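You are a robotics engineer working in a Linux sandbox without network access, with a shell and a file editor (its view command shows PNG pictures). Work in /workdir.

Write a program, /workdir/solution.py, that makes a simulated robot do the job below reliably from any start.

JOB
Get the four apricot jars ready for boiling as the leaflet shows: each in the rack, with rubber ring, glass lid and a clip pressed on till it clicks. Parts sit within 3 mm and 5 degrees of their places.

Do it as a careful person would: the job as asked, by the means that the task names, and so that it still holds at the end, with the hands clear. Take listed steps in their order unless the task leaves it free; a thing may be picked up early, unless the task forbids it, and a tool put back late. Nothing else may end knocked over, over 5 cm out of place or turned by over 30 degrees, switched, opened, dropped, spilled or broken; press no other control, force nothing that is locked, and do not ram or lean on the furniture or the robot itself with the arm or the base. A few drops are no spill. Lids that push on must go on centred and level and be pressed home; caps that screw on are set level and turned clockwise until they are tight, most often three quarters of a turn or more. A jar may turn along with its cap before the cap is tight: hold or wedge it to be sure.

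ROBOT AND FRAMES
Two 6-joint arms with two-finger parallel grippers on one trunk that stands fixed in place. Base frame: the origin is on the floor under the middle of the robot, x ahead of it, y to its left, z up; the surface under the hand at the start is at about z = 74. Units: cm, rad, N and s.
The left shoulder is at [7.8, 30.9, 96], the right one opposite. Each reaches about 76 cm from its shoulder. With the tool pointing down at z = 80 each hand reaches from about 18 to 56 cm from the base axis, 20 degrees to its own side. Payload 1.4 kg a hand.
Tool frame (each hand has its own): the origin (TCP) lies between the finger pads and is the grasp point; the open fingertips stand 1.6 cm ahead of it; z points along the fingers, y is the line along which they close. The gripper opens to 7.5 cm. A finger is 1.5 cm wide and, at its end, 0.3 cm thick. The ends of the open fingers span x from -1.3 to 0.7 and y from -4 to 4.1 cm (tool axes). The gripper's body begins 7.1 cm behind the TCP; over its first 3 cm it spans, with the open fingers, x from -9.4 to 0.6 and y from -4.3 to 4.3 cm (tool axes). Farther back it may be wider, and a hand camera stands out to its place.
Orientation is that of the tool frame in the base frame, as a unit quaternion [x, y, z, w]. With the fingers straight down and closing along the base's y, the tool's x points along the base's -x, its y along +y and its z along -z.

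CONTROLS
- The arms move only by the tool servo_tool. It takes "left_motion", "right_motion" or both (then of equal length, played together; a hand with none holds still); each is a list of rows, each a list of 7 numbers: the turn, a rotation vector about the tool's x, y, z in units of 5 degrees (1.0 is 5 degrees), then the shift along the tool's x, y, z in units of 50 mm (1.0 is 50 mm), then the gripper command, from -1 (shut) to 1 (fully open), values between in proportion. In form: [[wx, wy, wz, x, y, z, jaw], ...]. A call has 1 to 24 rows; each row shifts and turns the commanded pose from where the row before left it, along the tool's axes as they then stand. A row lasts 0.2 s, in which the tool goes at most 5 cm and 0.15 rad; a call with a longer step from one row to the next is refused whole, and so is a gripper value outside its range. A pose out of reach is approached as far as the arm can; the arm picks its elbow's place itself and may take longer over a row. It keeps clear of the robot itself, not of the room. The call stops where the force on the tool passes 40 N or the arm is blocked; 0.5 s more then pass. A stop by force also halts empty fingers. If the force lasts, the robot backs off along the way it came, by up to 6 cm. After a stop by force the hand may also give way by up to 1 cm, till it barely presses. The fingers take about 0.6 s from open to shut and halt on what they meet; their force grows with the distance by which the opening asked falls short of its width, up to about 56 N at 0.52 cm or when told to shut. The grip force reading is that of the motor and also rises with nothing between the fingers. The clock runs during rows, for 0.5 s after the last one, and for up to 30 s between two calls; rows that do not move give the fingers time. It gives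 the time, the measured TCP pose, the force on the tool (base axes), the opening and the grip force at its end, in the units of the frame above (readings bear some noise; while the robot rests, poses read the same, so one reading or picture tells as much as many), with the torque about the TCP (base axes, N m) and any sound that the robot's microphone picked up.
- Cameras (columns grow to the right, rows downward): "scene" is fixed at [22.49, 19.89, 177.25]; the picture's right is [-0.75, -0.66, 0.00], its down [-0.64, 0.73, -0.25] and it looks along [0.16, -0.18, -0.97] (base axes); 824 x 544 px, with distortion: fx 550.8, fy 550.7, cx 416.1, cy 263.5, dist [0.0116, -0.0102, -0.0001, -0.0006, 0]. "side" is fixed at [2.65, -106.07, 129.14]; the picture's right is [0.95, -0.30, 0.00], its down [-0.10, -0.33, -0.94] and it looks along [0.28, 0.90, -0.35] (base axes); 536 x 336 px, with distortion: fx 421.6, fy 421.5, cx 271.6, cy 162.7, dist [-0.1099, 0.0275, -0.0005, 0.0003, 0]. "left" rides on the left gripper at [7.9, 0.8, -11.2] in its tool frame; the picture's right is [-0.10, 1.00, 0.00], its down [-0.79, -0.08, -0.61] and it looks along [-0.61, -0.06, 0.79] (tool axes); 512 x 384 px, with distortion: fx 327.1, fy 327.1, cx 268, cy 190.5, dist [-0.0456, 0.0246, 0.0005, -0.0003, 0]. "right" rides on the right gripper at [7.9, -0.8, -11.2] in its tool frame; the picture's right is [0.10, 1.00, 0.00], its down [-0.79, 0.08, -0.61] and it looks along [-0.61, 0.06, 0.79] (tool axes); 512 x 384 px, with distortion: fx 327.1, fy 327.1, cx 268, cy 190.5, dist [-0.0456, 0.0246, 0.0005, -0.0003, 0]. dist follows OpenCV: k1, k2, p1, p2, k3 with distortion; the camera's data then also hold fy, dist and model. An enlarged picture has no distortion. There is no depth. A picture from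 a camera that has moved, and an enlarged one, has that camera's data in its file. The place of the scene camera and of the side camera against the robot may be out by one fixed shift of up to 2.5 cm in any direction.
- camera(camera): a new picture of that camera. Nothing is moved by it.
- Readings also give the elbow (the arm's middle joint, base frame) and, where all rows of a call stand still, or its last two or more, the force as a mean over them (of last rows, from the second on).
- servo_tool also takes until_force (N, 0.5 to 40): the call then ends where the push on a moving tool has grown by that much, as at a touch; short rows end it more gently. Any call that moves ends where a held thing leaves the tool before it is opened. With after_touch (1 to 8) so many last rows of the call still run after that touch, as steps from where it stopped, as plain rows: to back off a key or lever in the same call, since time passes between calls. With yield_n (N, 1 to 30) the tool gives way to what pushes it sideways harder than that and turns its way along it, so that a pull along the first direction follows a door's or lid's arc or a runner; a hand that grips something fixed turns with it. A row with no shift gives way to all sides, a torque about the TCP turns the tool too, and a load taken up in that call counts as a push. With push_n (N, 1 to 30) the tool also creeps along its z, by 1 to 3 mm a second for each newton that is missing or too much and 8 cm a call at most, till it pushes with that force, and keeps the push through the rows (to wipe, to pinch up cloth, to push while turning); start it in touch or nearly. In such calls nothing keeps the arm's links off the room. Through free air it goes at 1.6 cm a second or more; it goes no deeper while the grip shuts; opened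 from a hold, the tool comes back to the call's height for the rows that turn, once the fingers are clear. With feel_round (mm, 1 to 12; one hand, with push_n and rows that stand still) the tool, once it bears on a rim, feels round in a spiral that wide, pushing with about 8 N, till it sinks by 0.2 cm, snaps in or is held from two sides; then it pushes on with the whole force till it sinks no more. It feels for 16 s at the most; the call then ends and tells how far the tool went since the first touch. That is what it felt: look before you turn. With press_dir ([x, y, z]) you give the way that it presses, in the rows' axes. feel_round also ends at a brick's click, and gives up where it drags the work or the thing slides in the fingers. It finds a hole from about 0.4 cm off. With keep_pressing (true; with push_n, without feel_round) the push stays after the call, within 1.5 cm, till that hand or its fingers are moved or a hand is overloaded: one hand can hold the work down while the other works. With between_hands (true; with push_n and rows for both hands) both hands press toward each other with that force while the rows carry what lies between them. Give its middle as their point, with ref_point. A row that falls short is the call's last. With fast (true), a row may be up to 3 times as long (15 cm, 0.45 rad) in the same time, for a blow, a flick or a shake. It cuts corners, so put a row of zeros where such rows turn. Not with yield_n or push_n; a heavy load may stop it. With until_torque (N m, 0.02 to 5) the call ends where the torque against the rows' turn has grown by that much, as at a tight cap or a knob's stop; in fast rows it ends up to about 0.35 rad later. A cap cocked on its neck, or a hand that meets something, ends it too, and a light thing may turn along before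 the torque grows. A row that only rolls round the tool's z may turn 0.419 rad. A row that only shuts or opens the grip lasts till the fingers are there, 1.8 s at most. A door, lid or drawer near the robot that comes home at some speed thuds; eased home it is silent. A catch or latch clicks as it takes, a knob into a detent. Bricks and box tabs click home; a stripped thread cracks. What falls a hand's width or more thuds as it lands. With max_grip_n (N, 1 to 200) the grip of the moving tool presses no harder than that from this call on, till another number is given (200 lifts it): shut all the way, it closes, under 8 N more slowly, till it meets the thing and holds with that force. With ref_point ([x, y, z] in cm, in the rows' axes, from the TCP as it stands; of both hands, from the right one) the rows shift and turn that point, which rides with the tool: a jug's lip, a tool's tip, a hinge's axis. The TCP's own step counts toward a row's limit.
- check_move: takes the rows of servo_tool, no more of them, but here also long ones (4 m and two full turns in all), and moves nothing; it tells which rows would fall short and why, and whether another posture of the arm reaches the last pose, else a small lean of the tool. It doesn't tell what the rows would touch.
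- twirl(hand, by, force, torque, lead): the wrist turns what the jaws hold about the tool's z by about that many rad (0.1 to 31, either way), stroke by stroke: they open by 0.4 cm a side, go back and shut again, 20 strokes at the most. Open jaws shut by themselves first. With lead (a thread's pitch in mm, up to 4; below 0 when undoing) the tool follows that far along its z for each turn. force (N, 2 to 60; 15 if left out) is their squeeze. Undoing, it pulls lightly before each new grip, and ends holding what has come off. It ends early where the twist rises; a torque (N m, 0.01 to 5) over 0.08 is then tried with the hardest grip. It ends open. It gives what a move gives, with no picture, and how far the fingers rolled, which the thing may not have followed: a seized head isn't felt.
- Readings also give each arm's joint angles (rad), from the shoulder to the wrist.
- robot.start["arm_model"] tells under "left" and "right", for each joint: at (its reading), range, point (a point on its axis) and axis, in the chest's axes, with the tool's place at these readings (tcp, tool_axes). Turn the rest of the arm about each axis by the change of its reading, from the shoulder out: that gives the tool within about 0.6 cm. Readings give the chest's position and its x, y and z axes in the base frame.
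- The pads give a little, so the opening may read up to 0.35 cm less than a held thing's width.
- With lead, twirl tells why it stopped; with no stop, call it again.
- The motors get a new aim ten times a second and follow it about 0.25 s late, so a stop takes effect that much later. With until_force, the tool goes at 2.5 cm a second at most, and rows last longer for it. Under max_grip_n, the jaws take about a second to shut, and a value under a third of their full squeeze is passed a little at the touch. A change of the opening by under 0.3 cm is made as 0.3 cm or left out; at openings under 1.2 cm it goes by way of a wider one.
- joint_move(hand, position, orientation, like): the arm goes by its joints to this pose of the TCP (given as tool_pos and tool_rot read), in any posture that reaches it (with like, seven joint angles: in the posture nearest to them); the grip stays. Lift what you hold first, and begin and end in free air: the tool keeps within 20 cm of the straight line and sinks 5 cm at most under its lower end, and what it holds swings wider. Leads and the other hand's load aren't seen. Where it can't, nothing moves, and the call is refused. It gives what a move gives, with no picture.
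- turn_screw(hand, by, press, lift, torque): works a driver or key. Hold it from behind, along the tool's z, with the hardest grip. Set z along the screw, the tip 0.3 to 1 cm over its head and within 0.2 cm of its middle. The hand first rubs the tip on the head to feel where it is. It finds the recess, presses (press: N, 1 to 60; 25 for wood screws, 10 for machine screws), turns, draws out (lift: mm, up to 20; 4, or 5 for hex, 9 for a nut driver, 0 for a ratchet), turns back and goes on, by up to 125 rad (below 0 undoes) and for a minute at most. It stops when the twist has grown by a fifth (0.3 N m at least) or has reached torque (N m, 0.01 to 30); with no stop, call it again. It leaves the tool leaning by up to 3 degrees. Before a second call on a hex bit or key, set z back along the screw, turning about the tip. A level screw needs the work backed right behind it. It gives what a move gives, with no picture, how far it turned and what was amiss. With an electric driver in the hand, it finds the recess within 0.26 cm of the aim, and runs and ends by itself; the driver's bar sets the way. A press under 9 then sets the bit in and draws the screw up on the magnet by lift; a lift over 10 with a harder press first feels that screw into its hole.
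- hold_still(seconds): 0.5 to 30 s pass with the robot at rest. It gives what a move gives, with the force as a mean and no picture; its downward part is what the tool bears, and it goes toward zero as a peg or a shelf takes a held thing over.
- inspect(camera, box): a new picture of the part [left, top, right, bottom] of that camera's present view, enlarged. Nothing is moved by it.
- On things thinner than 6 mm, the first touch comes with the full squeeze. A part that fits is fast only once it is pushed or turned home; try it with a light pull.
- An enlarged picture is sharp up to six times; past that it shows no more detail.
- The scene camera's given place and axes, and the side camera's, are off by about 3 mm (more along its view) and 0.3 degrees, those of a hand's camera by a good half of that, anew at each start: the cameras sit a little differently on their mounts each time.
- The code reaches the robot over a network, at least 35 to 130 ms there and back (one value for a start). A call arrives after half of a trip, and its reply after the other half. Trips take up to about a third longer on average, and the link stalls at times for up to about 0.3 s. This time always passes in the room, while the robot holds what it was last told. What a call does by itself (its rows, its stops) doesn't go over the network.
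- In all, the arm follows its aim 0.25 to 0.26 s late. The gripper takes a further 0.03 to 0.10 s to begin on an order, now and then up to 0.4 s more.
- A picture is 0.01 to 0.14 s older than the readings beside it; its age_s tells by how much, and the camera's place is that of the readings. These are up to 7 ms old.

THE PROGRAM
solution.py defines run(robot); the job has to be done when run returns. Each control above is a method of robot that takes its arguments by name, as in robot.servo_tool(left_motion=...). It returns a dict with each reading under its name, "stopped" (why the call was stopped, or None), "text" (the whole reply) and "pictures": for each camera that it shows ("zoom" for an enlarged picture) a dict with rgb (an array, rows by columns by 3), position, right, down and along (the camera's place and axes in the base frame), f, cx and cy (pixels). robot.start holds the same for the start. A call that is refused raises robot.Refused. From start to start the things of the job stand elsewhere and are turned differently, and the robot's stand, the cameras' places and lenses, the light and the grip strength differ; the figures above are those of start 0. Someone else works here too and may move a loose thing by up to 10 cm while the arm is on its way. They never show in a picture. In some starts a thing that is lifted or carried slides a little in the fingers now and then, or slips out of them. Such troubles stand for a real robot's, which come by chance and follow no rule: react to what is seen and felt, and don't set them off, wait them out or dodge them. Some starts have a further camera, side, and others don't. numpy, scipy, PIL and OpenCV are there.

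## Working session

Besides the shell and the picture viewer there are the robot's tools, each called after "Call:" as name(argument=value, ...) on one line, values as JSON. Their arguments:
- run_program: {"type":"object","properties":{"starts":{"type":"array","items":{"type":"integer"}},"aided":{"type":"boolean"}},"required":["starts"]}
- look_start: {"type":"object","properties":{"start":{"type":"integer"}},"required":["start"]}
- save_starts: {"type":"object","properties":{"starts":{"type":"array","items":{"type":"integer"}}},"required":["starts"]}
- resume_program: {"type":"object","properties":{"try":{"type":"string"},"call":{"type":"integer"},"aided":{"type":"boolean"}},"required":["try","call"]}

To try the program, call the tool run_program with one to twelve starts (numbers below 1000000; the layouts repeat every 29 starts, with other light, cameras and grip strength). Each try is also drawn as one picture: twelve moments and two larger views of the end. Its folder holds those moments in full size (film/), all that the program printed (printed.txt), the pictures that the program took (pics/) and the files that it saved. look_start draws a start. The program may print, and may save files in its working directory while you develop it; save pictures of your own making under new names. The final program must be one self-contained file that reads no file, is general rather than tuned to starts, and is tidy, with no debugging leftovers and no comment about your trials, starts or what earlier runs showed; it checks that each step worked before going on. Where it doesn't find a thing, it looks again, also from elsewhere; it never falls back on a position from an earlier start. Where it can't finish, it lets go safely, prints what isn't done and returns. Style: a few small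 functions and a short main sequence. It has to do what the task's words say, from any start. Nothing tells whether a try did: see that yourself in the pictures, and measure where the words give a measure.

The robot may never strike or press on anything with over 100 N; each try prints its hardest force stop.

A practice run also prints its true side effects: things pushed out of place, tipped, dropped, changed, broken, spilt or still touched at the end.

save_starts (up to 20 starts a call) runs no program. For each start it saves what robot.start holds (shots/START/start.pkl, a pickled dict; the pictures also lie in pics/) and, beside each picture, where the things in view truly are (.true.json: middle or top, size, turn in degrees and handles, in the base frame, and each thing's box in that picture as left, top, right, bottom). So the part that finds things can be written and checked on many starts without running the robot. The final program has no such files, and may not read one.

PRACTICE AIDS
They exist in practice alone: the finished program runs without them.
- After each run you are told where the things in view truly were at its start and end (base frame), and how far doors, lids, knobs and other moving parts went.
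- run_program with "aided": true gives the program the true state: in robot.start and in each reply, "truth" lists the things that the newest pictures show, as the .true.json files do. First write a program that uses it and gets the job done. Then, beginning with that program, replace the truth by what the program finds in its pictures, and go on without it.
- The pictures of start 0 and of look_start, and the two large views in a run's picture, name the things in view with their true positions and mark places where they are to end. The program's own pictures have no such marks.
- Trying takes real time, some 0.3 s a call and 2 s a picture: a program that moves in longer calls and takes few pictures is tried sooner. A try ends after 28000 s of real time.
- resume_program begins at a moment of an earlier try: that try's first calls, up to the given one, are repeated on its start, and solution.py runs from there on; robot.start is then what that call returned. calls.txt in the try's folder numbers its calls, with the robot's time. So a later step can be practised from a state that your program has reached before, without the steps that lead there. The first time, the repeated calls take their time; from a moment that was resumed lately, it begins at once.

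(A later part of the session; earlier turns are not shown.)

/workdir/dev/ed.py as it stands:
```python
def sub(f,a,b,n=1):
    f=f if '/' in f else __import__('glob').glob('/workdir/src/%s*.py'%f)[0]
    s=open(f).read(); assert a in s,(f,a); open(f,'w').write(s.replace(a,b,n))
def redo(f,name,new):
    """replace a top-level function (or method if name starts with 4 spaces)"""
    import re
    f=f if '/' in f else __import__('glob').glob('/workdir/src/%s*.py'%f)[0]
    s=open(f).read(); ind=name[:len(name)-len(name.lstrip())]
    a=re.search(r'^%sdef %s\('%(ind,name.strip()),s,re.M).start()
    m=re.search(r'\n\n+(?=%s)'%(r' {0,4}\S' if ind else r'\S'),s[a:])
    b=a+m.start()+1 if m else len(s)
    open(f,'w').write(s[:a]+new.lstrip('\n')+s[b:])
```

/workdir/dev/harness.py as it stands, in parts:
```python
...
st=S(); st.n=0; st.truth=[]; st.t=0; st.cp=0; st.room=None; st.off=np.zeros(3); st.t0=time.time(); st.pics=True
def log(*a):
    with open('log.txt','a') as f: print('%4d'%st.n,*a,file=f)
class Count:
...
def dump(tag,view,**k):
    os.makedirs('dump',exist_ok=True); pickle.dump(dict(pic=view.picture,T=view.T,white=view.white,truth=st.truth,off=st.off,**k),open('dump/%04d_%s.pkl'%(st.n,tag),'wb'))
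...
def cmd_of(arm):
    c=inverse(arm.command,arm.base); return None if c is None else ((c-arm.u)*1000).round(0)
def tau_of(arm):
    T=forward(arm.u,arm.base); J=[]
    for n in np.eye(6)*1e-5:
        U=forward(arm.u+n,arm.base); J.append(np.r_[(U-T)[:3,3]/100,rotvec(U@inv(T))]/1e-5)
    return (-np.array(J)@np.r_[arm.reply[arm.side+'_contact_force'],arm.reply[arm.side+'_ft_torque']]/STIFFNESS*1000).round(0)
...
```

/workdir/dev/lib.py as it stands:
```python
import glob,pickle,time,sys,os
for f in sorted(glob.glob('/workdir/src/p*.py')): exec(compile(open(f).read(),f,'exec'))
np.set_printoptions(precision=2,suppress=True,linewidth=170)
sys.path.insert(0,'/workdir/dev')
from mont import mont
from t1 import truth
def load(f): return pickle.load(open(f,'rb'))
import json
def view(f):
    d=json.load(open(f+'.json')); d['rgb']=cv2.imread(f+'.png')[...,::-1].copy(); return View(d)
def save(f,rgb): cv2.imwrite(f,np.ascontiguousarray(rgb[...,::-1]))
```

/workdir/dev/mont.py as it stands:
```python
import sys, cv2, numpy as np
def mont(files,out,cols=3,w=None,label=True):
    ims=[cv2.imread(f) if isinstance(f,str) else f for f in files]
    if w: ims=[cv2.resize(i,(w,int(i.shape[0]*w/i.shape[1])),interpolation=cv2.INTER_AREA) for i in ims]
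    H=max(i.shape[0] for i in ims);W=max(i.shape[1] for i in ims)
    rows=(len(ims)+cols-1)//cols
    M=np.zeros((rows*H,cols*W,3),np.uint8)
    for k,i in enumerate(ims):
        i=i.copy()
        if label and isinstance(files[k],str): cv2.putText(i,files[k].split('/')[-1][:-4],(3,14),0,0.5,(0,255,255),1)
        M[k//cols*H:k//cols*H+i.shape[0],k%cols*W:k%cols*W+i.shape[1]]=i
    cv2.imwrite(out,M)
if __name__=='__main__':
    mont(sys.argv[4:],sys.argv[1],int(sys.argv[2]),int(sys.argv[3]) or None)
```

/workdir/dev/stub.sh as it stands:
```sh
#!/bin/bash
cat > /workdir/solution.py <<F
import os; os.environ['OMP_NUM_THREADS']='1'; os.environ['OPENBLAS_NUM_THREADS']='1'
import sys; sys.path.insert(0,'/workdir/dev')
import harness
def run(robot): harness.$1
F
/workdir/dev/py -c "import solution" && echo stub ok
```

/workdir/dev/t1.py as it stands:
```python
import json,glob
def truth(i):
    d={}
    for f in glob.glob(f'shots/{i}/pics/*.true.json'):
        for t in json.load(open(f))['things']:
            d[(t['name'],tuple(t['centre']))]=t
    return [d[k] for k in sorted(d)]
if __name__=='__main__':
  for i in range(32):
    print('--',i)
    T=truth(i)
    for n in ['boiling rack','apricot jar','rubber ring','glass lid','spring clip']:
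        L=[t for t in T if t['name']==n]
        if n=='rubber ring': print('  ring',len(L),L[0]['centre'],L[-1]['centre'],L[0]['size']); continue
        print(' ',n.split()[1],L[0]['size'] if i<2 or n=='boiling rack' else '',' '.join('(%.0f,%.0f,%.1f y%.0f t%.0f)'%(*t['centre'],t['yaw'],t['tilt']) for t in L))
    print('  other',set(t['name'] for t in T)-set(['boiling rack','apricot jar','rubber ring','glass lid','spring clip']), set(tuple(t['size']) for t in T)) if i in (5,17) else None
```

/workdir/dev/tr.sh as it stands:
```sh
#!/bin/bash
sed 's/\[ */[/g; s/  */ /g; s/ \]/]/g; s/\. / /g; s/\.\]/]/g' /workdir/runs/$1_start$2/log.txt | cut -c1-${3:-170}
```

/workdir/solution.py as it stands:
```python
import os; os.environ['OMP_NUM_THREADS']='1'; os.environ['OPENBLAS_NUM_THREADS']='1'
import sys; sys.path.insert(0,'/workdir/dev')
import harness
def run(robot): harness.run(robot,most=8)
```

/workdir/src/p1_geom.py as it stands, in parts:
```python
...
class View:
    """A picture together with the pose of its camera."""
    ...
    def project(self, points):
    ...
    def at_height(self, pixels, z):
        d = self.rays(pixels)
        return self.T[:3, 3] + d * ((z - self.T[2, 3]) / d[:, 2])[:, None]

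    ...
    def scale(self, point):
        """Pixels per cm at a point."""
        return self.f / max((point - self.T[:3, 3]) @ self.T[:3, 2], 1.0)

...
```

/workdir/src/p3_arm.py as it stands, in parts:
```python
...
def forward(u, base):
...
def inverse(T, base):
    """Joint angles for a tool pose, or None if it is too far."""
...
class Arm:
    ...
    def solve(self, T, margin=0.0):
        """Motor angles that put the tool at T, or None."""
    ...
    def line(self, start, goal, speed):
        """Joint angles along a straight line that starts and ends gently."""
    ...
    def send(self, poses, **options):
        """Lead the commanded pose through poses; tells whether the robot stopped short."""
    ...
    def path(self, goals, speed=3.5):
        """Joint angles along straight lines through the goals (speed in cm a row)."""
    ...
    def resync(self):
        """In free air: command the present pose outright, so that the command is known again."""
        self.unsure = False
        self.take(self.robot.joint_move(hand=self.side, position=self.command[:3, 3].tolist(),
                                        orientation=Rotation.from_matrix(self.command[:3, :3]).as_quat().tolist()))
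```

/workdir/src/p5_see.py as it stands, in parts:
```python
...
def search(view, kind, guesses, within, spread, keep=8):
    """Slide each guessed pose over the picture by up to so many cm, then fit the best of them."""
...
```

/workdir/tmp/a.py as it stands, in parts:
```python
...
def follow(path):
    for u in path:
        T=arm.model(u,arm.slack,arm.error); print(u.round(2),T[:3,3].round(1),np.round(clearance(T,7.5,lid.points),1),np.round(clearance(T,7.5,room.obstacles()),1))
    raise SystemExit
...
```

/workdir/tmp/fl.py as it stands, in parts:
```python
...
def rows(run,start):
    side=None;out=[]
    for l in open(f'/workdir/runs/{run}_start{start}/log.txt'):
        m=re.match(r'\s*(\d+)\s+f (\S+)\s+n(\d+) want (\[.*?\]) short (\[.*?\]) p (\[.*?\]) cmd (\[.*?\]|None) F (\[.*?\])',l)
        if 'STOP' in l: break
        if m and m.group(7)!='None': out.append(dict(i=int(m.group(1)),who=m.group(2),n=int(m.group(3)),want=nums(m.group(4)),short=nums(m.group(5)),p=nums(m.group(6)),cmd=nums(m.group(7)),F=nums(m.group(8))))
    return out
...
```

```bash
cd /workdir && dev/tr.sh 043 8 190 | awk '$1>=273 && $1<=286' | sed 's/want//' ; dev/py - <<'E'
from lib import *
room,off=load('/workdir/runs/043_start8/cp/251.pkl')
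a=room.left
T=aim(-38*DEG,26*DEG,(54.2,6.4,84.9)); print(a.solve(T), a.lead*1000)
E
```

```text
 273 f travel n17  [-626 68 -464 370 78 153] short [0 2 29 7 1 -0] p [54.65 6.07 90.79] cmd [-9 32 5 15 11 8] F [-2.7, 1.4, 0.3]
 274 load ring #0 s0.61 (0.61) w0.51 d [-0.29 -0.09 0.17] r [-1 -0 1] tilt 6.7 err [0.57 0.05 0] T 6
 275 see true_seat jar s0.45 d [0.61 -0.17 0.04] r3 tilt 1.0 err [0.69 -0 0.04] T 0 
 275 seat d [0.48 -0.12 0.04]
 276 f go n2  [12 63 -138 118 23 -15] short [3 2 1 26 5 1] p [54.56 5.65 91.23] cmd [6 31 -24 35 15 -15] F [0.0, -1.6, 0.1]
 277 f stroke n6  [0 88 0 -2 -35 4] short [1 1 15 3 1 -0] p [54.66 6.27 86.87] cmd [3 32 9 -20 -13 8] F [-1.0, -1.3, 1.4]
 278 f trim n1  [0 0 0 15 -1 -0] short [-0 4 -7 4 3 -0] p [54.35 6.52 86.77] cmd [2 7 -13 27 -10 8] F [1.8, -0.9, -0.1]
 279 f trim n1  [0 0 0 -0 3 -0] short [-0 -11 22 -13 -0 -1] p [54.35 6.44 86.78] cmd [3 -7 12 13 13 7] F [2.8, -2.1, 0.5]
 280 f stroke n3  [0 37 0 -15 -0 -2] short [-0 28 -52 26 -4 4] p [54.16 6.4 84.93] cmd [3 59 -48 6 9 -10] F [-6.7, 1.9, 0.8]
 281 f trim n1  [0 0 0 -6 -3 4] short [-1 10 -20 6 0 3] p [54.19 6.5 84.96] cmd [2 7 -30 -1 -11 10] F [-3.5, 1.2, -0.4]
 282 f trim n1  [0 0 0 -6 2 3] short [-0 8 -17 4 -1 3] p [54.14 6.45 84.97] cmd [3 5 -41 1 12 13] F [-2.8, 1.2, 0.2]
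 282 lowered miss [0.22 -0.02 -0.1] [-1.6 0.8 -0.4] F [-2.8, 1.2, 0.2]
 284 f stroke n4  [0 -104 0 38 -0 -0] short [-3 4 14 -14 -4 -2] p [54.03 6.33 91.16] cmd [0 -29 -11 12 8 10] F [-0.6, -0.6, -1.5]
 285 f travel n2  [12 -164 307 -142 6 11] short [-1 36 -36 5 -1 1] p [52.13 7.87 91.95] cmd [2 5 -23 5 11 12] F [-0.3, 0.1, -0.3]
 286 see install ring s0.14 d [1.67 -0.87 -0.39] r3 tilt 1.3 NONE
 286 TROUBLE/PRINT a ring is not where it was put
[-0.44  1.09  0.71  0.99  0.07  0.2 ] [[  0.     4.14 -17.22   0.     0.     0.  ]
 [  2.75  31.87  12.62  22.42  -0.6    8.42]
 [-12.49 -21.22 -24.38 -29.86 -27.94  -9.26]]
```

```bash
cd /workdir && cat >> dev/harness.py <<'E'
def far_test(robot):
    robot=Count(robot); st.most=99
    arm=Arm(robot,'left'); arm.resync()
    for u0 in ([-0.44,0.95,0.71,0.99,0.07,0.2],[-0.44,1.05,0.55,0.99,0.07,0.2]):
        u0=np.array(u0); arm.follow(arm.line(arm.u,u0,3.5)); c=inverse(arm.command,arm.base)
        log('at',arm.u,cmd_of(arm),tau_of(arm))
        base=arm.u.copy()
        for d in ([0,0,0],[0,0,0],[31,0,0],[68,4,-35],[68,4,-35],[40,0,-15],[40,-15,-15],[40,-30,-15],[40,-45,-15],[40,-30,-15],[40,-15,-15],[40,0,-15],[40,15,-15],[40,30,-15],[40,45,-15],[0,30,0],[-30,30,20],[-60,30,40],[-30,30,20]):
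            c=base+np.r_[0,d,0,0]/1000; T=forward(c,arm.base); arm.send([T,T])
            log(d,'u',((arm.u-base)*1000).round(0)[1:4],'cmd-u',cmd_of(arm)[1:4],'tau',tau_of(arm)[1:4],'F',arm.reply['left_contact_force'],arm.reply['left_joint angles'])
E
dev/stub.sh 'far_test(robot)'
```

```text
stub ok
```

Call:
run_program(starts=[8])

```text
start 8: the program ran to its end; ended at 45 s after 41 calls; force stops 0; side effects: none; picture: runs/044_start8/film.png
truly, at the start (base frame, cm): boiling rack middle [51.8, 12.5, 76.4], turned -90.0 degrees; apricot jar middle [32.8, 34.9, 79.0], turned -94.0 degrees; rubber ring middle [33.5, 44.6, 75.9], turned -94.0 degrees; glass lid middle [30.8, -2.7, 75.3], turned -156.0 degrees; apricot jar middle [40.6, 34.3, 79.0], turned -94.0 degrees; rubber ring middle [41.3, 44.1, 75.9], turned -94.0 degrees; glass lid middle [40.4, -6.3, 75.4], turned -89.0 degrees; apricot jar middle [48.4, 33.8, 79.0], turned -94.0 degrees; rubber ring middle [49.1, 43.5, 75.9], turned -94.0 degrees; glass lid middle [48.2, -6.2, 75.4], turned -89.0 degrees; apricot jar middle [65.9, 40.2, 78.2], turned 178.0 degrees; rubber ring middle [56.9, 43.0, 75.9], turned -94.0 degrees; glass lid middle [66.6, -12.1, 74.6], turned 104.0 degrees; spring clip middle [36.8, -13.7, 75.6], turned 121.0 degrees; spring clip middle [40.8, -21.9, 75.5], turned -118.0 degrees; spring clip middle [44.4, -14.1, 75.6], turned 150.0 degrees
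truly, at the end (base frame, cm): boiling rack middle [51.8, 12.5, 76.4], turned -90.0 degrees; apricot jar middle [32.8, 34.9, 79.0], turned -94.0 degrees; rubber ring middle [33.5, 44.6, 75.9], turned -94.0 degrees; glass lid middle [30.8, -2.7, 75.3], turned -156.0 degrees; apricot jar middle [40.6, 34.3, 79.0], turned -94.0 degrees; rubber ring middle [41.3, 44.1, 75.9], turned -94.0 degrees; glass lid middle [40.4, -6.3, 75.4], turned -89.0 degrees; apricot jar middle [48.4, 33.8, 79.0], turned -94.0 degrees; rubber ring middle [49.1, 43.5, 75.9], turned -94.0 degrees; glass lid middle [48.2, -6.2, 75.4], turned -89.0 degrees; apricot jar middle [65.9, 40.2, 78.2], turned 178.0 degrees; rubber ring middle [56.9, 43.0, 75.9], turned -94.0 degrees; glass lid middle [66.6, -12.1, 74.6], turned 104.0 degrees; spring clip middle [36.8, -13.7, 75.6], turned 121.0 degrees; spring clip middle [40.8, -21.9, 75.5], turned -118.0 degrees; spring clip middle [44.4, -14.1, 75.6], turned 150.0 degrees
```

```bash
cd /workdir && dev/tr.sh 044 8 200
```

```text
 2 at [-0.44 0.95 0.69 1.02 0.07 0.2] [8 28 6 -16 14 11] [4 3 -3 -41 -7 4]
 3 [0, 0, 0] u [-2 -6 -3] cmd-u [2 6 3] tau [8 8 36] F [1.3, -0.7, 1.0] [0.445, 0.946, 0.0, 0.679, 1.019, 1.501, -0.202]
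 4 [0, 0, 0] u [-2 -5 -4] cmd-u [2 5 4] tau [5 5 23] F [1.0, -0.3, 0.7] [0.445, 0.946, 0.0, 0.681, 1.019, 1.501, -0.202]
 5 [31, 0, 0] u [4 -13 2] cmd-u [27 13 -2] tau [7 3 -6] F [-0.6, 0.3, 1.1] [0.445, 0.951, 0.0, 0.672, 1.025, 1.501, -0.202]
 6 [68, 4, -35] u [33 16 -29] cmd-u [35 -12 -6] tau [10 8 22] F [1.2, 0.2, 1.4] [0.445, 0.981, 0.0, 0.702, 0.993, 1.501, -0.201]
 7 [68, 4, -35] u [39 5 -26] cmd-u [29 -1 -9] tau [6 -0 -29] F [-1.6, 0.7, 1.2] [0.445, 0.988, 0.0, 0.691, 0.997, 1.501, -0.201]
 8 [40, 0, -15] u [40 3 -26] cmd-u [0 -3 11] tau [-5 -6 -30] F [-1.2, 0.8, -0.6] [0.445, 0.988, 0.0, 0.689, 0.997, 1.501, -0.202]
 9 [40, -15, -15] u [40 3 -26] cmd-u [0 -18 11] tau [-12 -8 -18] F [-0.6, -0.3, -1.7] [0.443, 0.988, 0.0, 0.689, 0.997, 1.501, -0.201]
 10 [40, -30, -15] u [53 -24 -12] cmd-u [-13 -6 -3] tau [-9 -14 -80] F [-3.9, 1.7, -1.0] [0.443, 1.0, 0.0, 0.661, 1.011, 1.501, -0.201]
 11 [40, -45, -15] u [43 -5 -23] cmd-u [-3 -40 8] tau [-8 -5 -12] F [-0.2, 0.4, -1.1] [0.443, 0.991, 0.0, 0.681, 1.0, 1.501, -0.201]
 12 [40, -30, -15] u [51 -22 -13] cmd-u [-11 -8 -2] tau [-6 -8 -46] F [-1.6, 2.0, -0.6] [0.443, 0.998, 0.0, 0.663, 1.009, 1.501, -0.201]
 13 [40, -15, -15] u [37 8 -29] cmd-u [3 -23 14] tau [-1 0 4] F [0.4, 0.1, -0.1] [0.443, 0.984, 0.0, 0.693, 0.993, 1.501, -0.201]
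 14 [40, 0, -15] u [42 -2 -24] cmd-u [-2 2 9] tau [-1 -2 -14] F [-1.0, -0.1, -0.1] [0.443, 0.99, 0.0, 0.684, 1.0, 1.501, -0.202]
 15 [40, 15, -15] u [34 13 -31] cmd-u [6 2 16] tau [3 3 18] F [0.4, -0.8, 0.2] [0.445, 0.983, 0.0, 0.698, 0.991, 1.501, -0.202]
 16 [40, 30, -15] u [22 49 -42] cmd-u [18 -19 27] tau [6 10 59] F [2.8, -1.3, 0.5] [0.445, 0.97, 0.0, 0.735, 0.981, 1.503, -0.202]
 17 [40, 45, -15] u [25 47 -38] cmd-u [15 -2 23] tau [4 3 10] F [0.1, -0.3, 0.4] [0.445, 0.974, 0.0, 0.733, 0.984, 1.503, -0.202]
 18 [0, 30, 0] u [20 56 -28] cmd-u [-20 -26 28] tau [1 9 71] F [3.4, -2.0, -0.4] [0.445, 0.969, 0.0, 0.742, 0.995, 1.501, -0.202]
 19 [-30, 30, 20] u [-2 46 -1] cmd-u [-28 -16 21] tau [-2 1 21] F [1.0, -0.3, -0.5] [0.443, 0.946, 0.0, 0.731, 1.021, 1.501, -0.202]
 20 [-60, 30, 40] u [-33 53 14] cmd-u [-27 -23 26] tau [-6 -1 18] F [1.1, 0.0, -1.1] [0.443, 0.915, 0.0, 0.738, 1.037, 1.501, -0.202]
 21 [-30, 30, 20] u [-34 56 15] cmd-u [4 -26 5] tau [-3 0 15] F [0.8, -0.6, -0.5] [0.445, 0.915, 0.0, 0.742, 1.038, 1.501, -0.202]
 22 at [-0.44 1.05 0.54 0.98 0.07 0.2] [8 29 -10 -10 12 -10] [-2 13 9 27 7 -2]
 23 [0, 0, 0] u [-13 39 -21] cmd-u [13 -39 21] tau [3 6 36] F [1.6, -1.1, 0.3] [0.445, 1.033, 0.0, 0.579, 0.963, 1.499, -0.199]
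 24 [0, 0, 0] u [-13 39 -20] cmd-u [13 -39 20] tau [2 3 16] F [1.0, -0.1, 0.2] [0.445, 1.033, 0.0, 0.579, 0.963, 1.499, -0.199]
 25 [31, 0, 0] u [-14 41 -20] cmd-u [45 -41 20] tau [8 3 -4] F [-0.5, 0.3, 1.2] [0.445, 1.033, 0.0, 0.581, 0.963, 1.499, -0.201]
 26 [68, 4, -35] u [20 38 -41] cmd-u [48 -34 6] tau [21 13 19] F [0.1, -0.1, 3.1] [0.445, 1.066, 0.0, 0.579, 0.944, 1.499, -0.199]
 27 [68, 4, -35] u [20 40 -45] cmd-u [48 -36 10] tau [5 3 6] F [0.4, 0.4, 0.7] [0.445, 1.066, 0.0, 0.581, 0.939, 1.499, -0.199]
 28 [40, 0, -15] u [33 11 -30] cmd-u [7 -11 15] tau [10 10 47] F [2.1, -0.7, 1.2] [0.445, 1.08, 0.0, 0.552, 0.953, 1.499, -0.199]
 29 [40, -15, -15] u [40 -2 -24] cmd-u [0 -13 9] tau [7 8 44] F [1.9, -1.4, 0.7] [0.443, 1.087, 0.0, 0.539, 0.96, 1.499, -0.199]
 30 [40, -30, -15] u [40 4 -28] cmd-u [0 -34 13] tau [7 8 45] F [2.0, -1.1, 0.7] [0.443, 1.087, 0.0, 0.545, 0.956, 1.499, -0.199]
 31 [40, -45, -15] u [64 -46 -3] cmd-u [-24 1 -12] tau [1 7 59] F [3.2, -1.9, -0.2] [0.443, 1.112, 0.0, 0.496, 0.981, 1.499, -0.199]
 32 [40, -30, -15] u [38 25 -33] cmd-u [2 -55 18] tau [-9 -8 -35] F [-1.7, -0.1, -1.0] [0.443, 1.086, 0.0, 0.567, 0.951, 1.499, -0.199]
 33 [40, -15, -15] u [44 15 -27] cmd-u [-4 -30 12] tau [-9 -9 -44] F [-2.1, 0.7, -1.0] [0.445, 1.091, 0.0, 0.557, 0.958, 1.499, -0.199]
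 34 [40, 0, -15] u [23 56 -49] cmd-u [17 -56 34] tau [-7 -8 -38] F [-1.7, 1.2, -0.8] [0.443, 1.07, 0.0, 0.597, 0.935, 1.499, -0.199]
 35 [40, 15, -15] u [32 37 -37] cmd-u [8 -22 22] tau [-6 -8 -40] F [-2.0, 1.1, -0.7] [0.443, 1.079, 0.0, 0.578, 0.948, 1.499, -0.201]
 36 [40, 30, -15] u [20 63 -43] cmd-u [20 -33 28] tau [-13 -13 -55] F [-2.2, 1.8, -1.6] [0.443, 1.066, 0.0, 0.604, 0.941, 1.499, -0.201]
 37 [40, 45, -15] u [9 84 -51] cmd-u [31 -39 36] tau [0 -8 -66] F [-3.6, 1.5, 0.5] [0.445, 1.056, 0.0, 0.625, 0.932, 1.499, -0.201]
 38 [0, 30, 0] u [21 56 -23] cmd-u [-21 -26 23] tau [-10 -6 -12] F [-0.3, 0.0, -1.4] [0.445, 1.068, 0.0, 0.597, 0.962, 1.499, -0.201]
 39 [-30, 30, 20] u [4 52 -1] cmd-u [-34 -22 21] tau [-5 -3 -6] F [-0.1, 0.4, -0.8] [0.443, 1.051, 0.0, 0.593, 0.983, 1.499, -0.201]
 40 [-60, 30, 40] u [-39 75 10] cmd-u [-21 -45 30] tau [-16 -10 -20] F [-0.3, 0.5, -2.3] [0.443, 1.009, 0.0, 0.616, 0.993, 1.497, -0.201]
 41 [-30, 30, 20] u [-31 44 20] cmd-u [1 -14 -0] tau [-2 -1 -1] F [0.0, -0.2, -0.3] [0.443, 1.016, 0.0, 0.585, 1.004, 1.499, -0.201]
```

```bash
cd /workdir && cat >> dev/harness.py <<'E'
def far_test(robot):
    robot=Count(robot); st.most=99
    arm=Arm(robot,'left'); arm.resync(); out=[]
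    for u0 in ([-0.44,0.95,0.71,0.99,0.07,0.2],[-0.44,0.45,1.5,0.7,0.07,0.2]):
        u0=np.array(u0); arm.follow(arm.line(arm.u,u0,3.5))
        base=arm.u.copy(); box=[200,120,328,216]; first=None
        for d in ([0,0,0],[0,0,0],[31,0,0],[68,4,-35],[68,4,-35],[40,0,-15],[40,-15,-15],[40,-30,-15],[40,-45,-15],[40,-30,-15],[40,-15,-15],[40,0,-15],[40,15,-15],[40,30,-15],[40,45,-15],[0,30,0],[-30,30,20]):
            c=base+np.r_[0,d,0,0]/1000; T=forward(c,arm.base); arm.send([T,T])
            r=robot.inspect(camera='left',box=box); v=View(r['pictures']['zoom'])
            out.append(dict(d=d,u=arm.u,base=base,read=arm.read,joints=arm.reply['left_joint angles'],pic=v.picture,T=v.T))
    pickle.dump(out,open('far.pkl','wb'))
E
dev/stub.sh 'far_test(robot)'
```

```text
stub ok
```

Call:
run_program(starts=[8])

```text
start 8: the program ran to its end; ended at 45 s after 71 calls; force stops 0; side effects: none; picture: runs/045_start8/film.png
truly, at the start (base frame, cm): boiling rack middle [51.8, 12.5, 76.4], turned -90.0 degrees; apricot jar middle [32.8, 34.9, 79.0], turned -94.0 degrees; rubber ring middle [33.5, 44.6, 75.9], turned -94.0 degrees; glass lid middle [30.8, -2.7, 75.3], turned -156.0 degrees; apricot jar middle [40.6, 34.3, 79.0], turned -94.0 degrees; rubber ring middle [41.3, 44.1, 75.9], turned -94.0 degrees; glass lid middle [40.4, -6.3, 75.4], turned -89.0 degrees; apricot jar middle [48.4, 33.8, 79.0], turned -94.0 degrees; rubber ring middle [49.1, 43.5, 75.9], turned -94.0 degrees; glass lid middle [48.2, -6.2, 75.4], turned -89.0 degrees; apricot jar middle [65.9, 40.2, 78.2], turned 178.0 degrees; rubber ring middle [56.9, 43.0, 75.9], turned -94.0 degrees; glass lid middle [66.6, -12.1, 74.6], turned 104.0 degrees; spring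 clip middle [36.8, -13.7, 75.6], turned 121.0 degrees; spring clip middle [40.8, -21.9, 75.5], turned -118.0 degrees; spring clip middle [44.4, -14.1, 75.6], turned 150.0 degrees
truly, at the end (base frame, cm): boiling rack middle [51.8, 12.5, 76.4], turned -90.0 degrees; apricot jar middle [32.8, 34.9, 79.0], turned -94.0 degrees; rubber ring middle [33.5, 44.6, 75.9], turned -94.0 degrees; glass lid middle [30.8, -2.7, 75.3], turned -156.0 degrees; apricot jar middle [40.6, 34.3, 79.0], turned -94.0 degrees; rubber ring middle [41.3, 44.1, 75.9], turned -94.0 degrees; glass lid middle [40.4, -6.3, 75.4], turned -89.0 degrees; apricot jar middle [48.4, 33.8, 79.0], turned -94.0 degrees; rubber ring middle [49.1, 43.5, 75.9], turned -94.0 degrees; glass lid middle [48.2, -6.2, 75.4], turned -89.0 degrees; apricot jar middle [65.9, 40.2, 78.2], turned 178.0 degrees; rubber ring middle [56.9, 43.0, 75.9], turned -94.0 degrees; glass lid middle [66.6, -12.1, 74.6], turned 104.0 degrees; spring clip middle [36.8, -13.7, 75.6], turned 121.0 degrees; spring clip middle [40.8, -21.9, 75.5], turned -118.0 degrees; spring clip middle [44.4, -14.1, 75.6], turned 150.0 degrees
```

```bash
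cd /workdir && cat > tmp/far.py <<'E'
from lib import *
out=load('/workdir/runs/045_start8/far.pkl')
prev=None
for o in out:
    v=View(o['pic']); g=np.float32(v.rgb).mean(2)
    if prev is not None and (prev[0]['base']==o['base']).all():
        pv,pg=prev[1],prev[2]
        P=pv.at_height(np.array(g.shape[::-1])/2,PLATE)[0]
        pred=v.project(P)-pv.project(P)
        w=cv2.createHanningWindow(g.shape[::-1],cv2.CV_32F)
        pts=cv2.goodFeaturesToTrack(np.uint8(pg),80,0.05,8)
        guess=(pts+np.float32(pred)).copy()
        q,s,e=cv2.calcOpticalFlowPyrLK(np.uint8(pg),np.uint8(g),pts,guess,winSize=(41,41),maxLevel=2,flags=cv2.OPTFLOW_USE_INITIAL_FLOW)
        mv=np.median((q-pts)[s[:,0]==1,0],0)
        sc=pv.scale(P)/10
        print(o['d'],'du',((o['u']-prev[0]['u'])*1000).round(0)[:4],'dread mm',((o['read']-prev[0]['read'])[:3,3]*10).round(1),'pred mm',(pred/sc).round(1),'meas mm',(mv/sc).round(1))
    prev=(o,v,g)
E
dev/py tmp/far.py
```

```text
[0, 0, 0] du [-0. -1.  1. -1.] dread mm [-0.1  0.  -0.1] pred mm [0.  0.2] meas mm [0.  0.2]
[31, 0, 0] du [  0.   9. -12.   8.] dread mm [ 0.   0.  -1.7] pred mm [0.1 3.8] meas mm [0.7 4.4]
[68, 4, -35] du [ -1.  25.  35. -33.] dread mm [ -0.3  -0.1 -22.3] pred mm [ 3.7 27.2] meas mm [ 5.3 35.4]
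[68, 4, -35] du [ 0.  1. -1. -4.] dread mm [ 1.1 -0.5  0.2] pred mm [-0.3 -0.5] meas mm [-0.2 -0.7]
[40, 0, -15] du [  0.   6. -11.   6.] dread mm [ 0.6 -0.2  0.2] pred mm [-0.7 -0.5] meas mm [-0.   0.2]
[40, -15, -15] du [ 0. -2.  4. -3.] dread mm [0.  0.1 0.1] pred mm [-0.1 -0.3] meas mm [-0.1 -0. ]
[40, -30, -15] du [  0.  16. -33.  16.] dread mm [ 1.8 -0.8  0.9] pred mm [-0.7 -1.4] meas mm [-0.1 -0.2]
[40, -45, -15] du [ 0. -3.  5. -3.] dread mm [0.  0.  0.2] pred mm [-0.2 -0.7] meas mm [-0.1 -0.4]
[40, -30, -15] du [ 0.  0. -1.  1.] dread mm [0.  0.1 0.1] pred mm [-0.   0.1] meas mm [-0.1 -0.4]
[40, -15, -15] du [ 0. -9. 19. -8.] dread mm [-1.1  0.6 -0.4] pred mm [0.7 0.7] meas mm [-0.1 -0.2]
[40, 0, -15] du [ 0. -5. 11. -5.] dread mm [-0.6  0.4 -0.4] pred mm [-0.   0.9] meas mm [-0.1  0. ]
[40, 15, -15] du [-1. -3.  6. -2.] dread mm [-0.6 -0.2 -0.1] pred mm [1.  0.2] meas mm [0.  0.2]
[40, 30, -15] du [ -0. -10.  32. -11.] dread mm [-3.2  1.4 -4. ] pred mm [1.8 8.4] meas mm [1.8 8.8]
[40, 45, -15] du [-0.  2. -2.  4.] dread mm [-0.4  0.1 -0.6] pred mm [0.8 1.8] meas mm [0.4 1.8]
[0, 30, 0] du [ 1. -1.  1. 11.] dread mm [-2.4  1.4 -0.5] pred mm [1.6 5.2] meas mm [1.7 7.2]
[-30, 30, 20] du [  1. -35.   9.  16.] dread mm [-3.1  1.8 14.9] pred mm [ -1.  -14.3] meas mm [ -2.3 -18.1]
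[0, 0, 0] du [0. 0. 0. 0.] dread mm [0. 0. 0.] pred mm [ 0.  -0.1] meas mm [-0.1 -0.1]
[31, 0, 0] du [-2.  5. -3.  3.] dread mm [-0.5 -0.2 -1.6] pred mm [0.7 3.5] meas mm [0.5 3. ]
[68, 4, -35] du [  1.  35.  -2. -28.] dread mm [  4.9  -1.9 -12.9] pred mm [-0.4 11.1] meas mm [ 0.8 11.2]
[68, 4, -35] du [-1.  2.  0.  0.] dread mm [-0.3 -0.2 -0.8] pred mm [0.3 0.9] meas mm [0.2 1.1]
[40, 0, -15] du [ 2. -0.  0. -1.] dread mm [0.4 0.7 0. ] pred mm [-0.9 -0.2] meas mm [-0. -0.]
[40, -15, -15] du [ 0.  0. -1. -0.] dread mm [ 0.3 -0.1  0.2] pred mm [-0.3 -0.5] meas mm [-0.1 -0.3]
[40, -30, -15] du [  0.   0. -18.   1.] dread mm [ 4.5 -2.4  5.4] pred mm [ -2.8 -11.9] meas mm [ -2.5 -11.6]
[40, -45, -15] du [ -1.   1. -17.   2.] dread mm [ 3.8 -2.5  5.1] pred mm [ -1.8 -11.1] meas mm [ -2.3 -11.3]
[40, -30, -15] du [-1. -1.  1. -1.] dread mm [-0.1  0.   0. ] pred mm [0.1 0.1] meas mm [-0.1 -0.2]
[40, -15, -15] du [ 1. -0.  1.  1.] dread mm [-0.1  0.4 -0.1] pred mm [-0.4  0.6] meas mm [-0.   0.1]
[40, 0, -15] du [ 1. -1. 15. -1.] dread mm [-3.5  2.2 -4.2] pred mm [ 2.  10.1] meas mm [ 2.1 10.1]
[40, 15, -15] du [-2. -0. 15. -0.] dread mm [-4.   1.2 -4.4] pred mm [3.3 9.1] meas mm [2.  9.6]
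[40, 30, -15] du [ 3. -1. 12.  1.] dread mm [-3.   2.5 -3.5] pred mm [0.7 8.7] meas mm [1.8 8.4]
[40, 45, -15] du [-1.  0.  9.  0.] dread mm [-2.7  1.  -3. ] pred mm [1.4 6.5] meas mm [1.4 6. ]
[0, 30, 0] du [ -1. -13.   1.  12.] dread mm [-2.4  1.   4.3] pred mm [ 1.3 -2.6] meas mm [ 0.6 -1.5]
[-30, 30, 20] du [  1. -39.   4.  12.] dread mm [-1.5  0.8 14.9] pred mm [ -1.9 -17.2] meas mm [ -2.2 -17.8]
```

```bash
cd /workdir && for s in 4 8 9 13 15 19 23; do dev/tr.sh 043 $s 130 | grep -A1 "hold left 5\.[5-7]" | grep "f stroke" | head -6 | sed 's/want.*short/short/; s/ F.*//' | tr '\n' '|' | sed 's/f stroke n[0-9]//g' | tr '|' '\n' | head -5| awk '{printf "%s j1 %s j2 %s j3 %s r %.0f; ", $1,$4,$5,$6, sqrt((substr($10,2)-7.8)^2+($11-30.9)^2)}'; echo; done; cat tmp/ed.py 2>/dev/null | head -40; ls dev
```

```text
71 j1 -2 j2 4 j3 -16 r 31; 97 j1 -7 j2 4 j3 -8 r 38; 130 j1 -39 j2 2 j3 -24 r 57; 160 j1 -3 j2 4 j3 -6 r 23; 421 j1 -12 j2 -0 j3 -3 r 44; 
72 j1 5 j2 -10 j3 -27 r 23; 103 j1 -13 j2 -7 j3 -11 r 39; 154 j1 2 j2 -6 j3 -14 r 31; 186 j1 6 j2 -7 j3 -12 r 30; 234 j1 -29 j2 -2 j3 -36 r 55; 
71 j1 -8 j2 8 j3 -16 r 30; 107 j1 -11 j2 5 j3 -20 r 45; 135 j1 8 j2 -5 j3 -4 r 38; 159 j1 -22 j2 3 j3 -22 r 63; 376 j1 -2 j2 3 j3 -7 r 52; 
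73 j1 -6 j2 -9 j3 -16 r 34; 101 j1 0 j2 -4 j3 -16 r 24; 150 j1 -8 j2 -3 j3 -5 r 42; 199 j1 -14 j2 -2 j3 -7 r 33; 222 j1 -17 j2 -2 j3 -18 r 56; 
75 j1 0 j2 10 j3 -20 r 29; 102 j1 -16 j2 5 j3 -10 r 44; 129 j1 -8 j2 7 j3 -13 r 37; 153 j1 -22 j2 2 j3 -19 r 58; 397 j1 -14 j2 7 j3 -10 r 57; 
68 j1 -23 j2 4 j3 -11 r 49; 94 j1 -8 j2 -4 j3 -2 r 42; 125 j1 -6 j2 -2 j3 -6 r 55; 157 j1 -20 j2 6 j3 -8 r 55; 187 j1 -9 j2 -5 j3 -5 r 55; 
79 j1 -4 j2 2 j3 -11 r 32; 107 j1 -18 j2 2 j3 -21 r 41; 137 j1 10 j2 4 j3 -28 r 25; 164 j1 9 j2 2 j3 1 r 18; 358 j1 -5 j2 -1 j3 0 r 37; 
__pycache__
arm0.py
b1.py
base.py
c1.py
c2.py
d1.py
d2.py
d3.py
d4.py
d5.py
d6.py
dry.py
dryall.sh
ed.py
exp.py
f1.py
f2.py
f3.py
f4.py
h1.py
h2.py
harness.py
j1.py
k1.py
k2.py
kin.py
l1.py
l2.py
last.sh
lf.py
lg.sh
lib.py
m1.py
m2.py
mont.py
p1.py
py
r1.py
r2.py
r3.py
r4.py
r5.py
reach.py
s1.py
stub.sh
t1.py
t2.py
tr.sh
why.py
x1.py
```

```bash
cd /workdir && cat dev/ed.py; cat > tmp/fl2.py <<'E'
import sys; sys.path.insert(0,'/workdir/tmp')
from fl import *
for s in (4,8,9,13,15,19,23):
    R=[r for r in rows('043',s) if r['who']=='stroke' and abs(r['want'][1])>40 and abs(r['want'][1]-r['short'][1])>25 and r['p'][1]>0 and abs(r['F'][2])<5]
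    out=[]
    for d in (1,-1):
        Q=[r for r in R if r['want'][1]*d>0]
        rad=np.array([np.hypot(r['p'][0]-7.8,r['p'][1]-30.9) for r in Q]); c=np.array([r['cmd'][1]+0.5*(r['want'][2]-r['short'][2])*0 for r in Q])
        out.append([ (int(np.median(c[m])),int(c[m].std())) if m.sum()>2 else None for m in [(rad>a)&(rad<=b) for a,b in ((15,30),(30,40),(40,50),(50,70))]])
    print(s,'fwd',out[0],'back',out[1])
E
dev/py tmp/fl2.py
```

```text
def sub(f,a,b,n=1):
    f=f if '/' in f else __import__('glob').glob('/workdir/src/%s*.py'%f)[0]
    s=open(f).read(); assert a in s,(f,a); open(f,'w').write(s.replace(a,b,n))
def redo(f,name,new):
    """replace a top-level function (or method if name starts with 4 spaces)"""
    import re
    f=f if '/' in f else __import__('glob').glob('/workdir/src/%s*.py'%f)[0]
    s=open(f).read(); ind=name[:len(name)-len(name.lstrip())]
    a=re.search(r'^%sdef %s\('%(ind,name.strip()),s,re.M).start()
    m=re.search(r'\n\n+(?=%s)'%(r' {0,4}\S' if ind else r'\S'),s[a:])
    b=a+m.start()+1 if m else len(s)
    open(f,'w').write(s[:a]+new.lstrip('\n')+s[b:])
4 fwd [(16, 7), (21, 7), (27, 7), (37, 10)] back [(-23, 2), (-18, 8), (-26, 6), None]
8 fwd [(20, 6), (25, 1), (30, 5), (32, 9)] back [(-20, 2), (-26, 9), (-28, 9), (-29, 12)]
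9 fwd [None, (19, 4), (21, 4), (32, 6)] back [None, (-27, 7), (-29, 7), (-37, 10)]
13 fwd [(8, 4), (10, 2), (14, 6), (16, 7)] back [(-27, 4), (-32, 9), (-39, 7), (-48, 10)]
15 fwd [(19, 3), (18, 1), (21, 3), (19, 4)] back [(-20, 3), (-29, 6), (-34, 5), (-36, 7)]
19 fwd [None, (19, 4), (22, 2), (25, 5)] back [None, (-27, 6), (-33, 6), (-42, 8)]
23 fwd [(17, 5), (20, 4), (24, 3), None] back [(-20, 3), (-26, 4), (-28, 5), None]
```

```bash
cd /workdir && cat > tmp/sc.py <<'E'
import re,glob,collections,numpy as np,sys
D=collections.defaultdict(list)
for run in sys.argv[1:]:
  for f in glob.glob('/workdir/runs/%s_start*/log.txt'%run):
    for l in open(f):
        m=re.search(r'see (\S+)\s+(\S+)\s+s(\S+)',l)
        if m: D[m.group(1),m.group(2),'err' in l].append(float(m.group(3)))
for k in sorted(D):
    v=np.sort(D[k]); print(k,len(v),'low',v[:6],'med',np.median(v))
E
dev/py tmp/sc.py 043; grep -h -B6 "ASKEW jar\|ASKEW lid" runs/043_start19/log.txt | grep "see install\|ASKEW" | cut -c1-170
```

```text
('approach', 'clip', False) 17 low [0.14 0.18 0.22 0.23 0.23 0.23] med 0.49
('approach', 'clip', True) 36 low [0.34 0.41 0.42 0.43 0.43 0.44] med 0.53
('approach', 'jar', False) 2 low [0.09 0.13] med 0.11
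('approach', 'jar', True) 34 low [0.41 0.41 0.44 0.45 0.45 0.47] med 0.53
('approach', 'lid', True) 32 low [0.33 0.33 0.35 0.37 0.39 0.39] med 0.44
('approach', 'ring', True) 42 low [0.33 0.64 0.65 0.67 0.68 0.7 ] med 0.76
('hand_over', 'clip', False) 12 low [0.42 0.46 0.46 0.47 0.47 0.49] med 0.495
('hand_over', 'clip', True) 34 low [0.21 0.28 0.34 0.37 0.38 0.4 ] med 0.475
('install', 'jar', True) 32 low [0.29 0.34 0.36 0.37 0.37 0.4 ] med 0.495
('install', 'lid', True) 27 low [0.25 0.33 0.36 0.36 0.37 0.37] med 0.42
('install', 'ring', False) 2 low [0.12 0.14] med 0.13
('install', 'ring', True) 28 low [0.56 0.59 0.59 0.6  0.65 0.65] med 0.695
('open_gap', 'ring', True) 40 low [0.35 0.53 0.58 0.6  0.62 0.63] med 0.685
('pick', 'clip', False) 13 low [0.22 0.23 0.24 0.26 0.42 0.48] med 0.49
('pick', 'clip', True) 36 low [0.35 0.36 0.37 0.4  0.41 0.41] med 0.48
('pick', 'lid', True) 30 low [0.29 0.3  0.34 0.35 0.36 0.36] med 0.41
('true_seat', 'jar', True) 30 low [0.41 0.44 0.44 0.45 0.45 0.45] med 0.52
('true_seat', 'lid', True) 87 low [0.25 0.25 0.27 0.28 0.29 0.3 ] med 0.39
('true_seat', 'ring', True) 27 low [0.28 0.35 0.51 0.52 0.55 0.6 ] med 0.69
 113   see install    jar  s0.50 d [ 0.3  -0.03  0.45] r1 tilt 1.2 err [0.41 0.19 0.58] T 0 
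 113   ASKEW jar
 145   see install    jar  s0.62 d [0.53 0.07 0.53] r3 tilt 1.7 err [0.48 0.2  0.66] T 0 
 145   ASKEW jar
 178   see install    jar  s0.54 d [ 0.3  -0.14  0.51] r3 tilt 1.4 err [0.41 0.03 0.63] T 0 
 178   ASKEW jar
 205   see install    jar  s0.54 d [0.35 0.18 0.51] r1 tilt 1.4 err [0.43 0.22 0.65] T 0 
 205   ASKEW jar
 517   see install    lid  s0.47 d [-0.43  0.09  0.48] r2 tilt 0.9 err [0.11 0.31 0.61] T 0 
 517   ASKEW lid
 603   see install    lid  s0.25 d [-0.95  0.08  0.37] r20 tilt 16.3 err [-1.46  0.38  0.33] T 15 
 603   ASKEW lid
```

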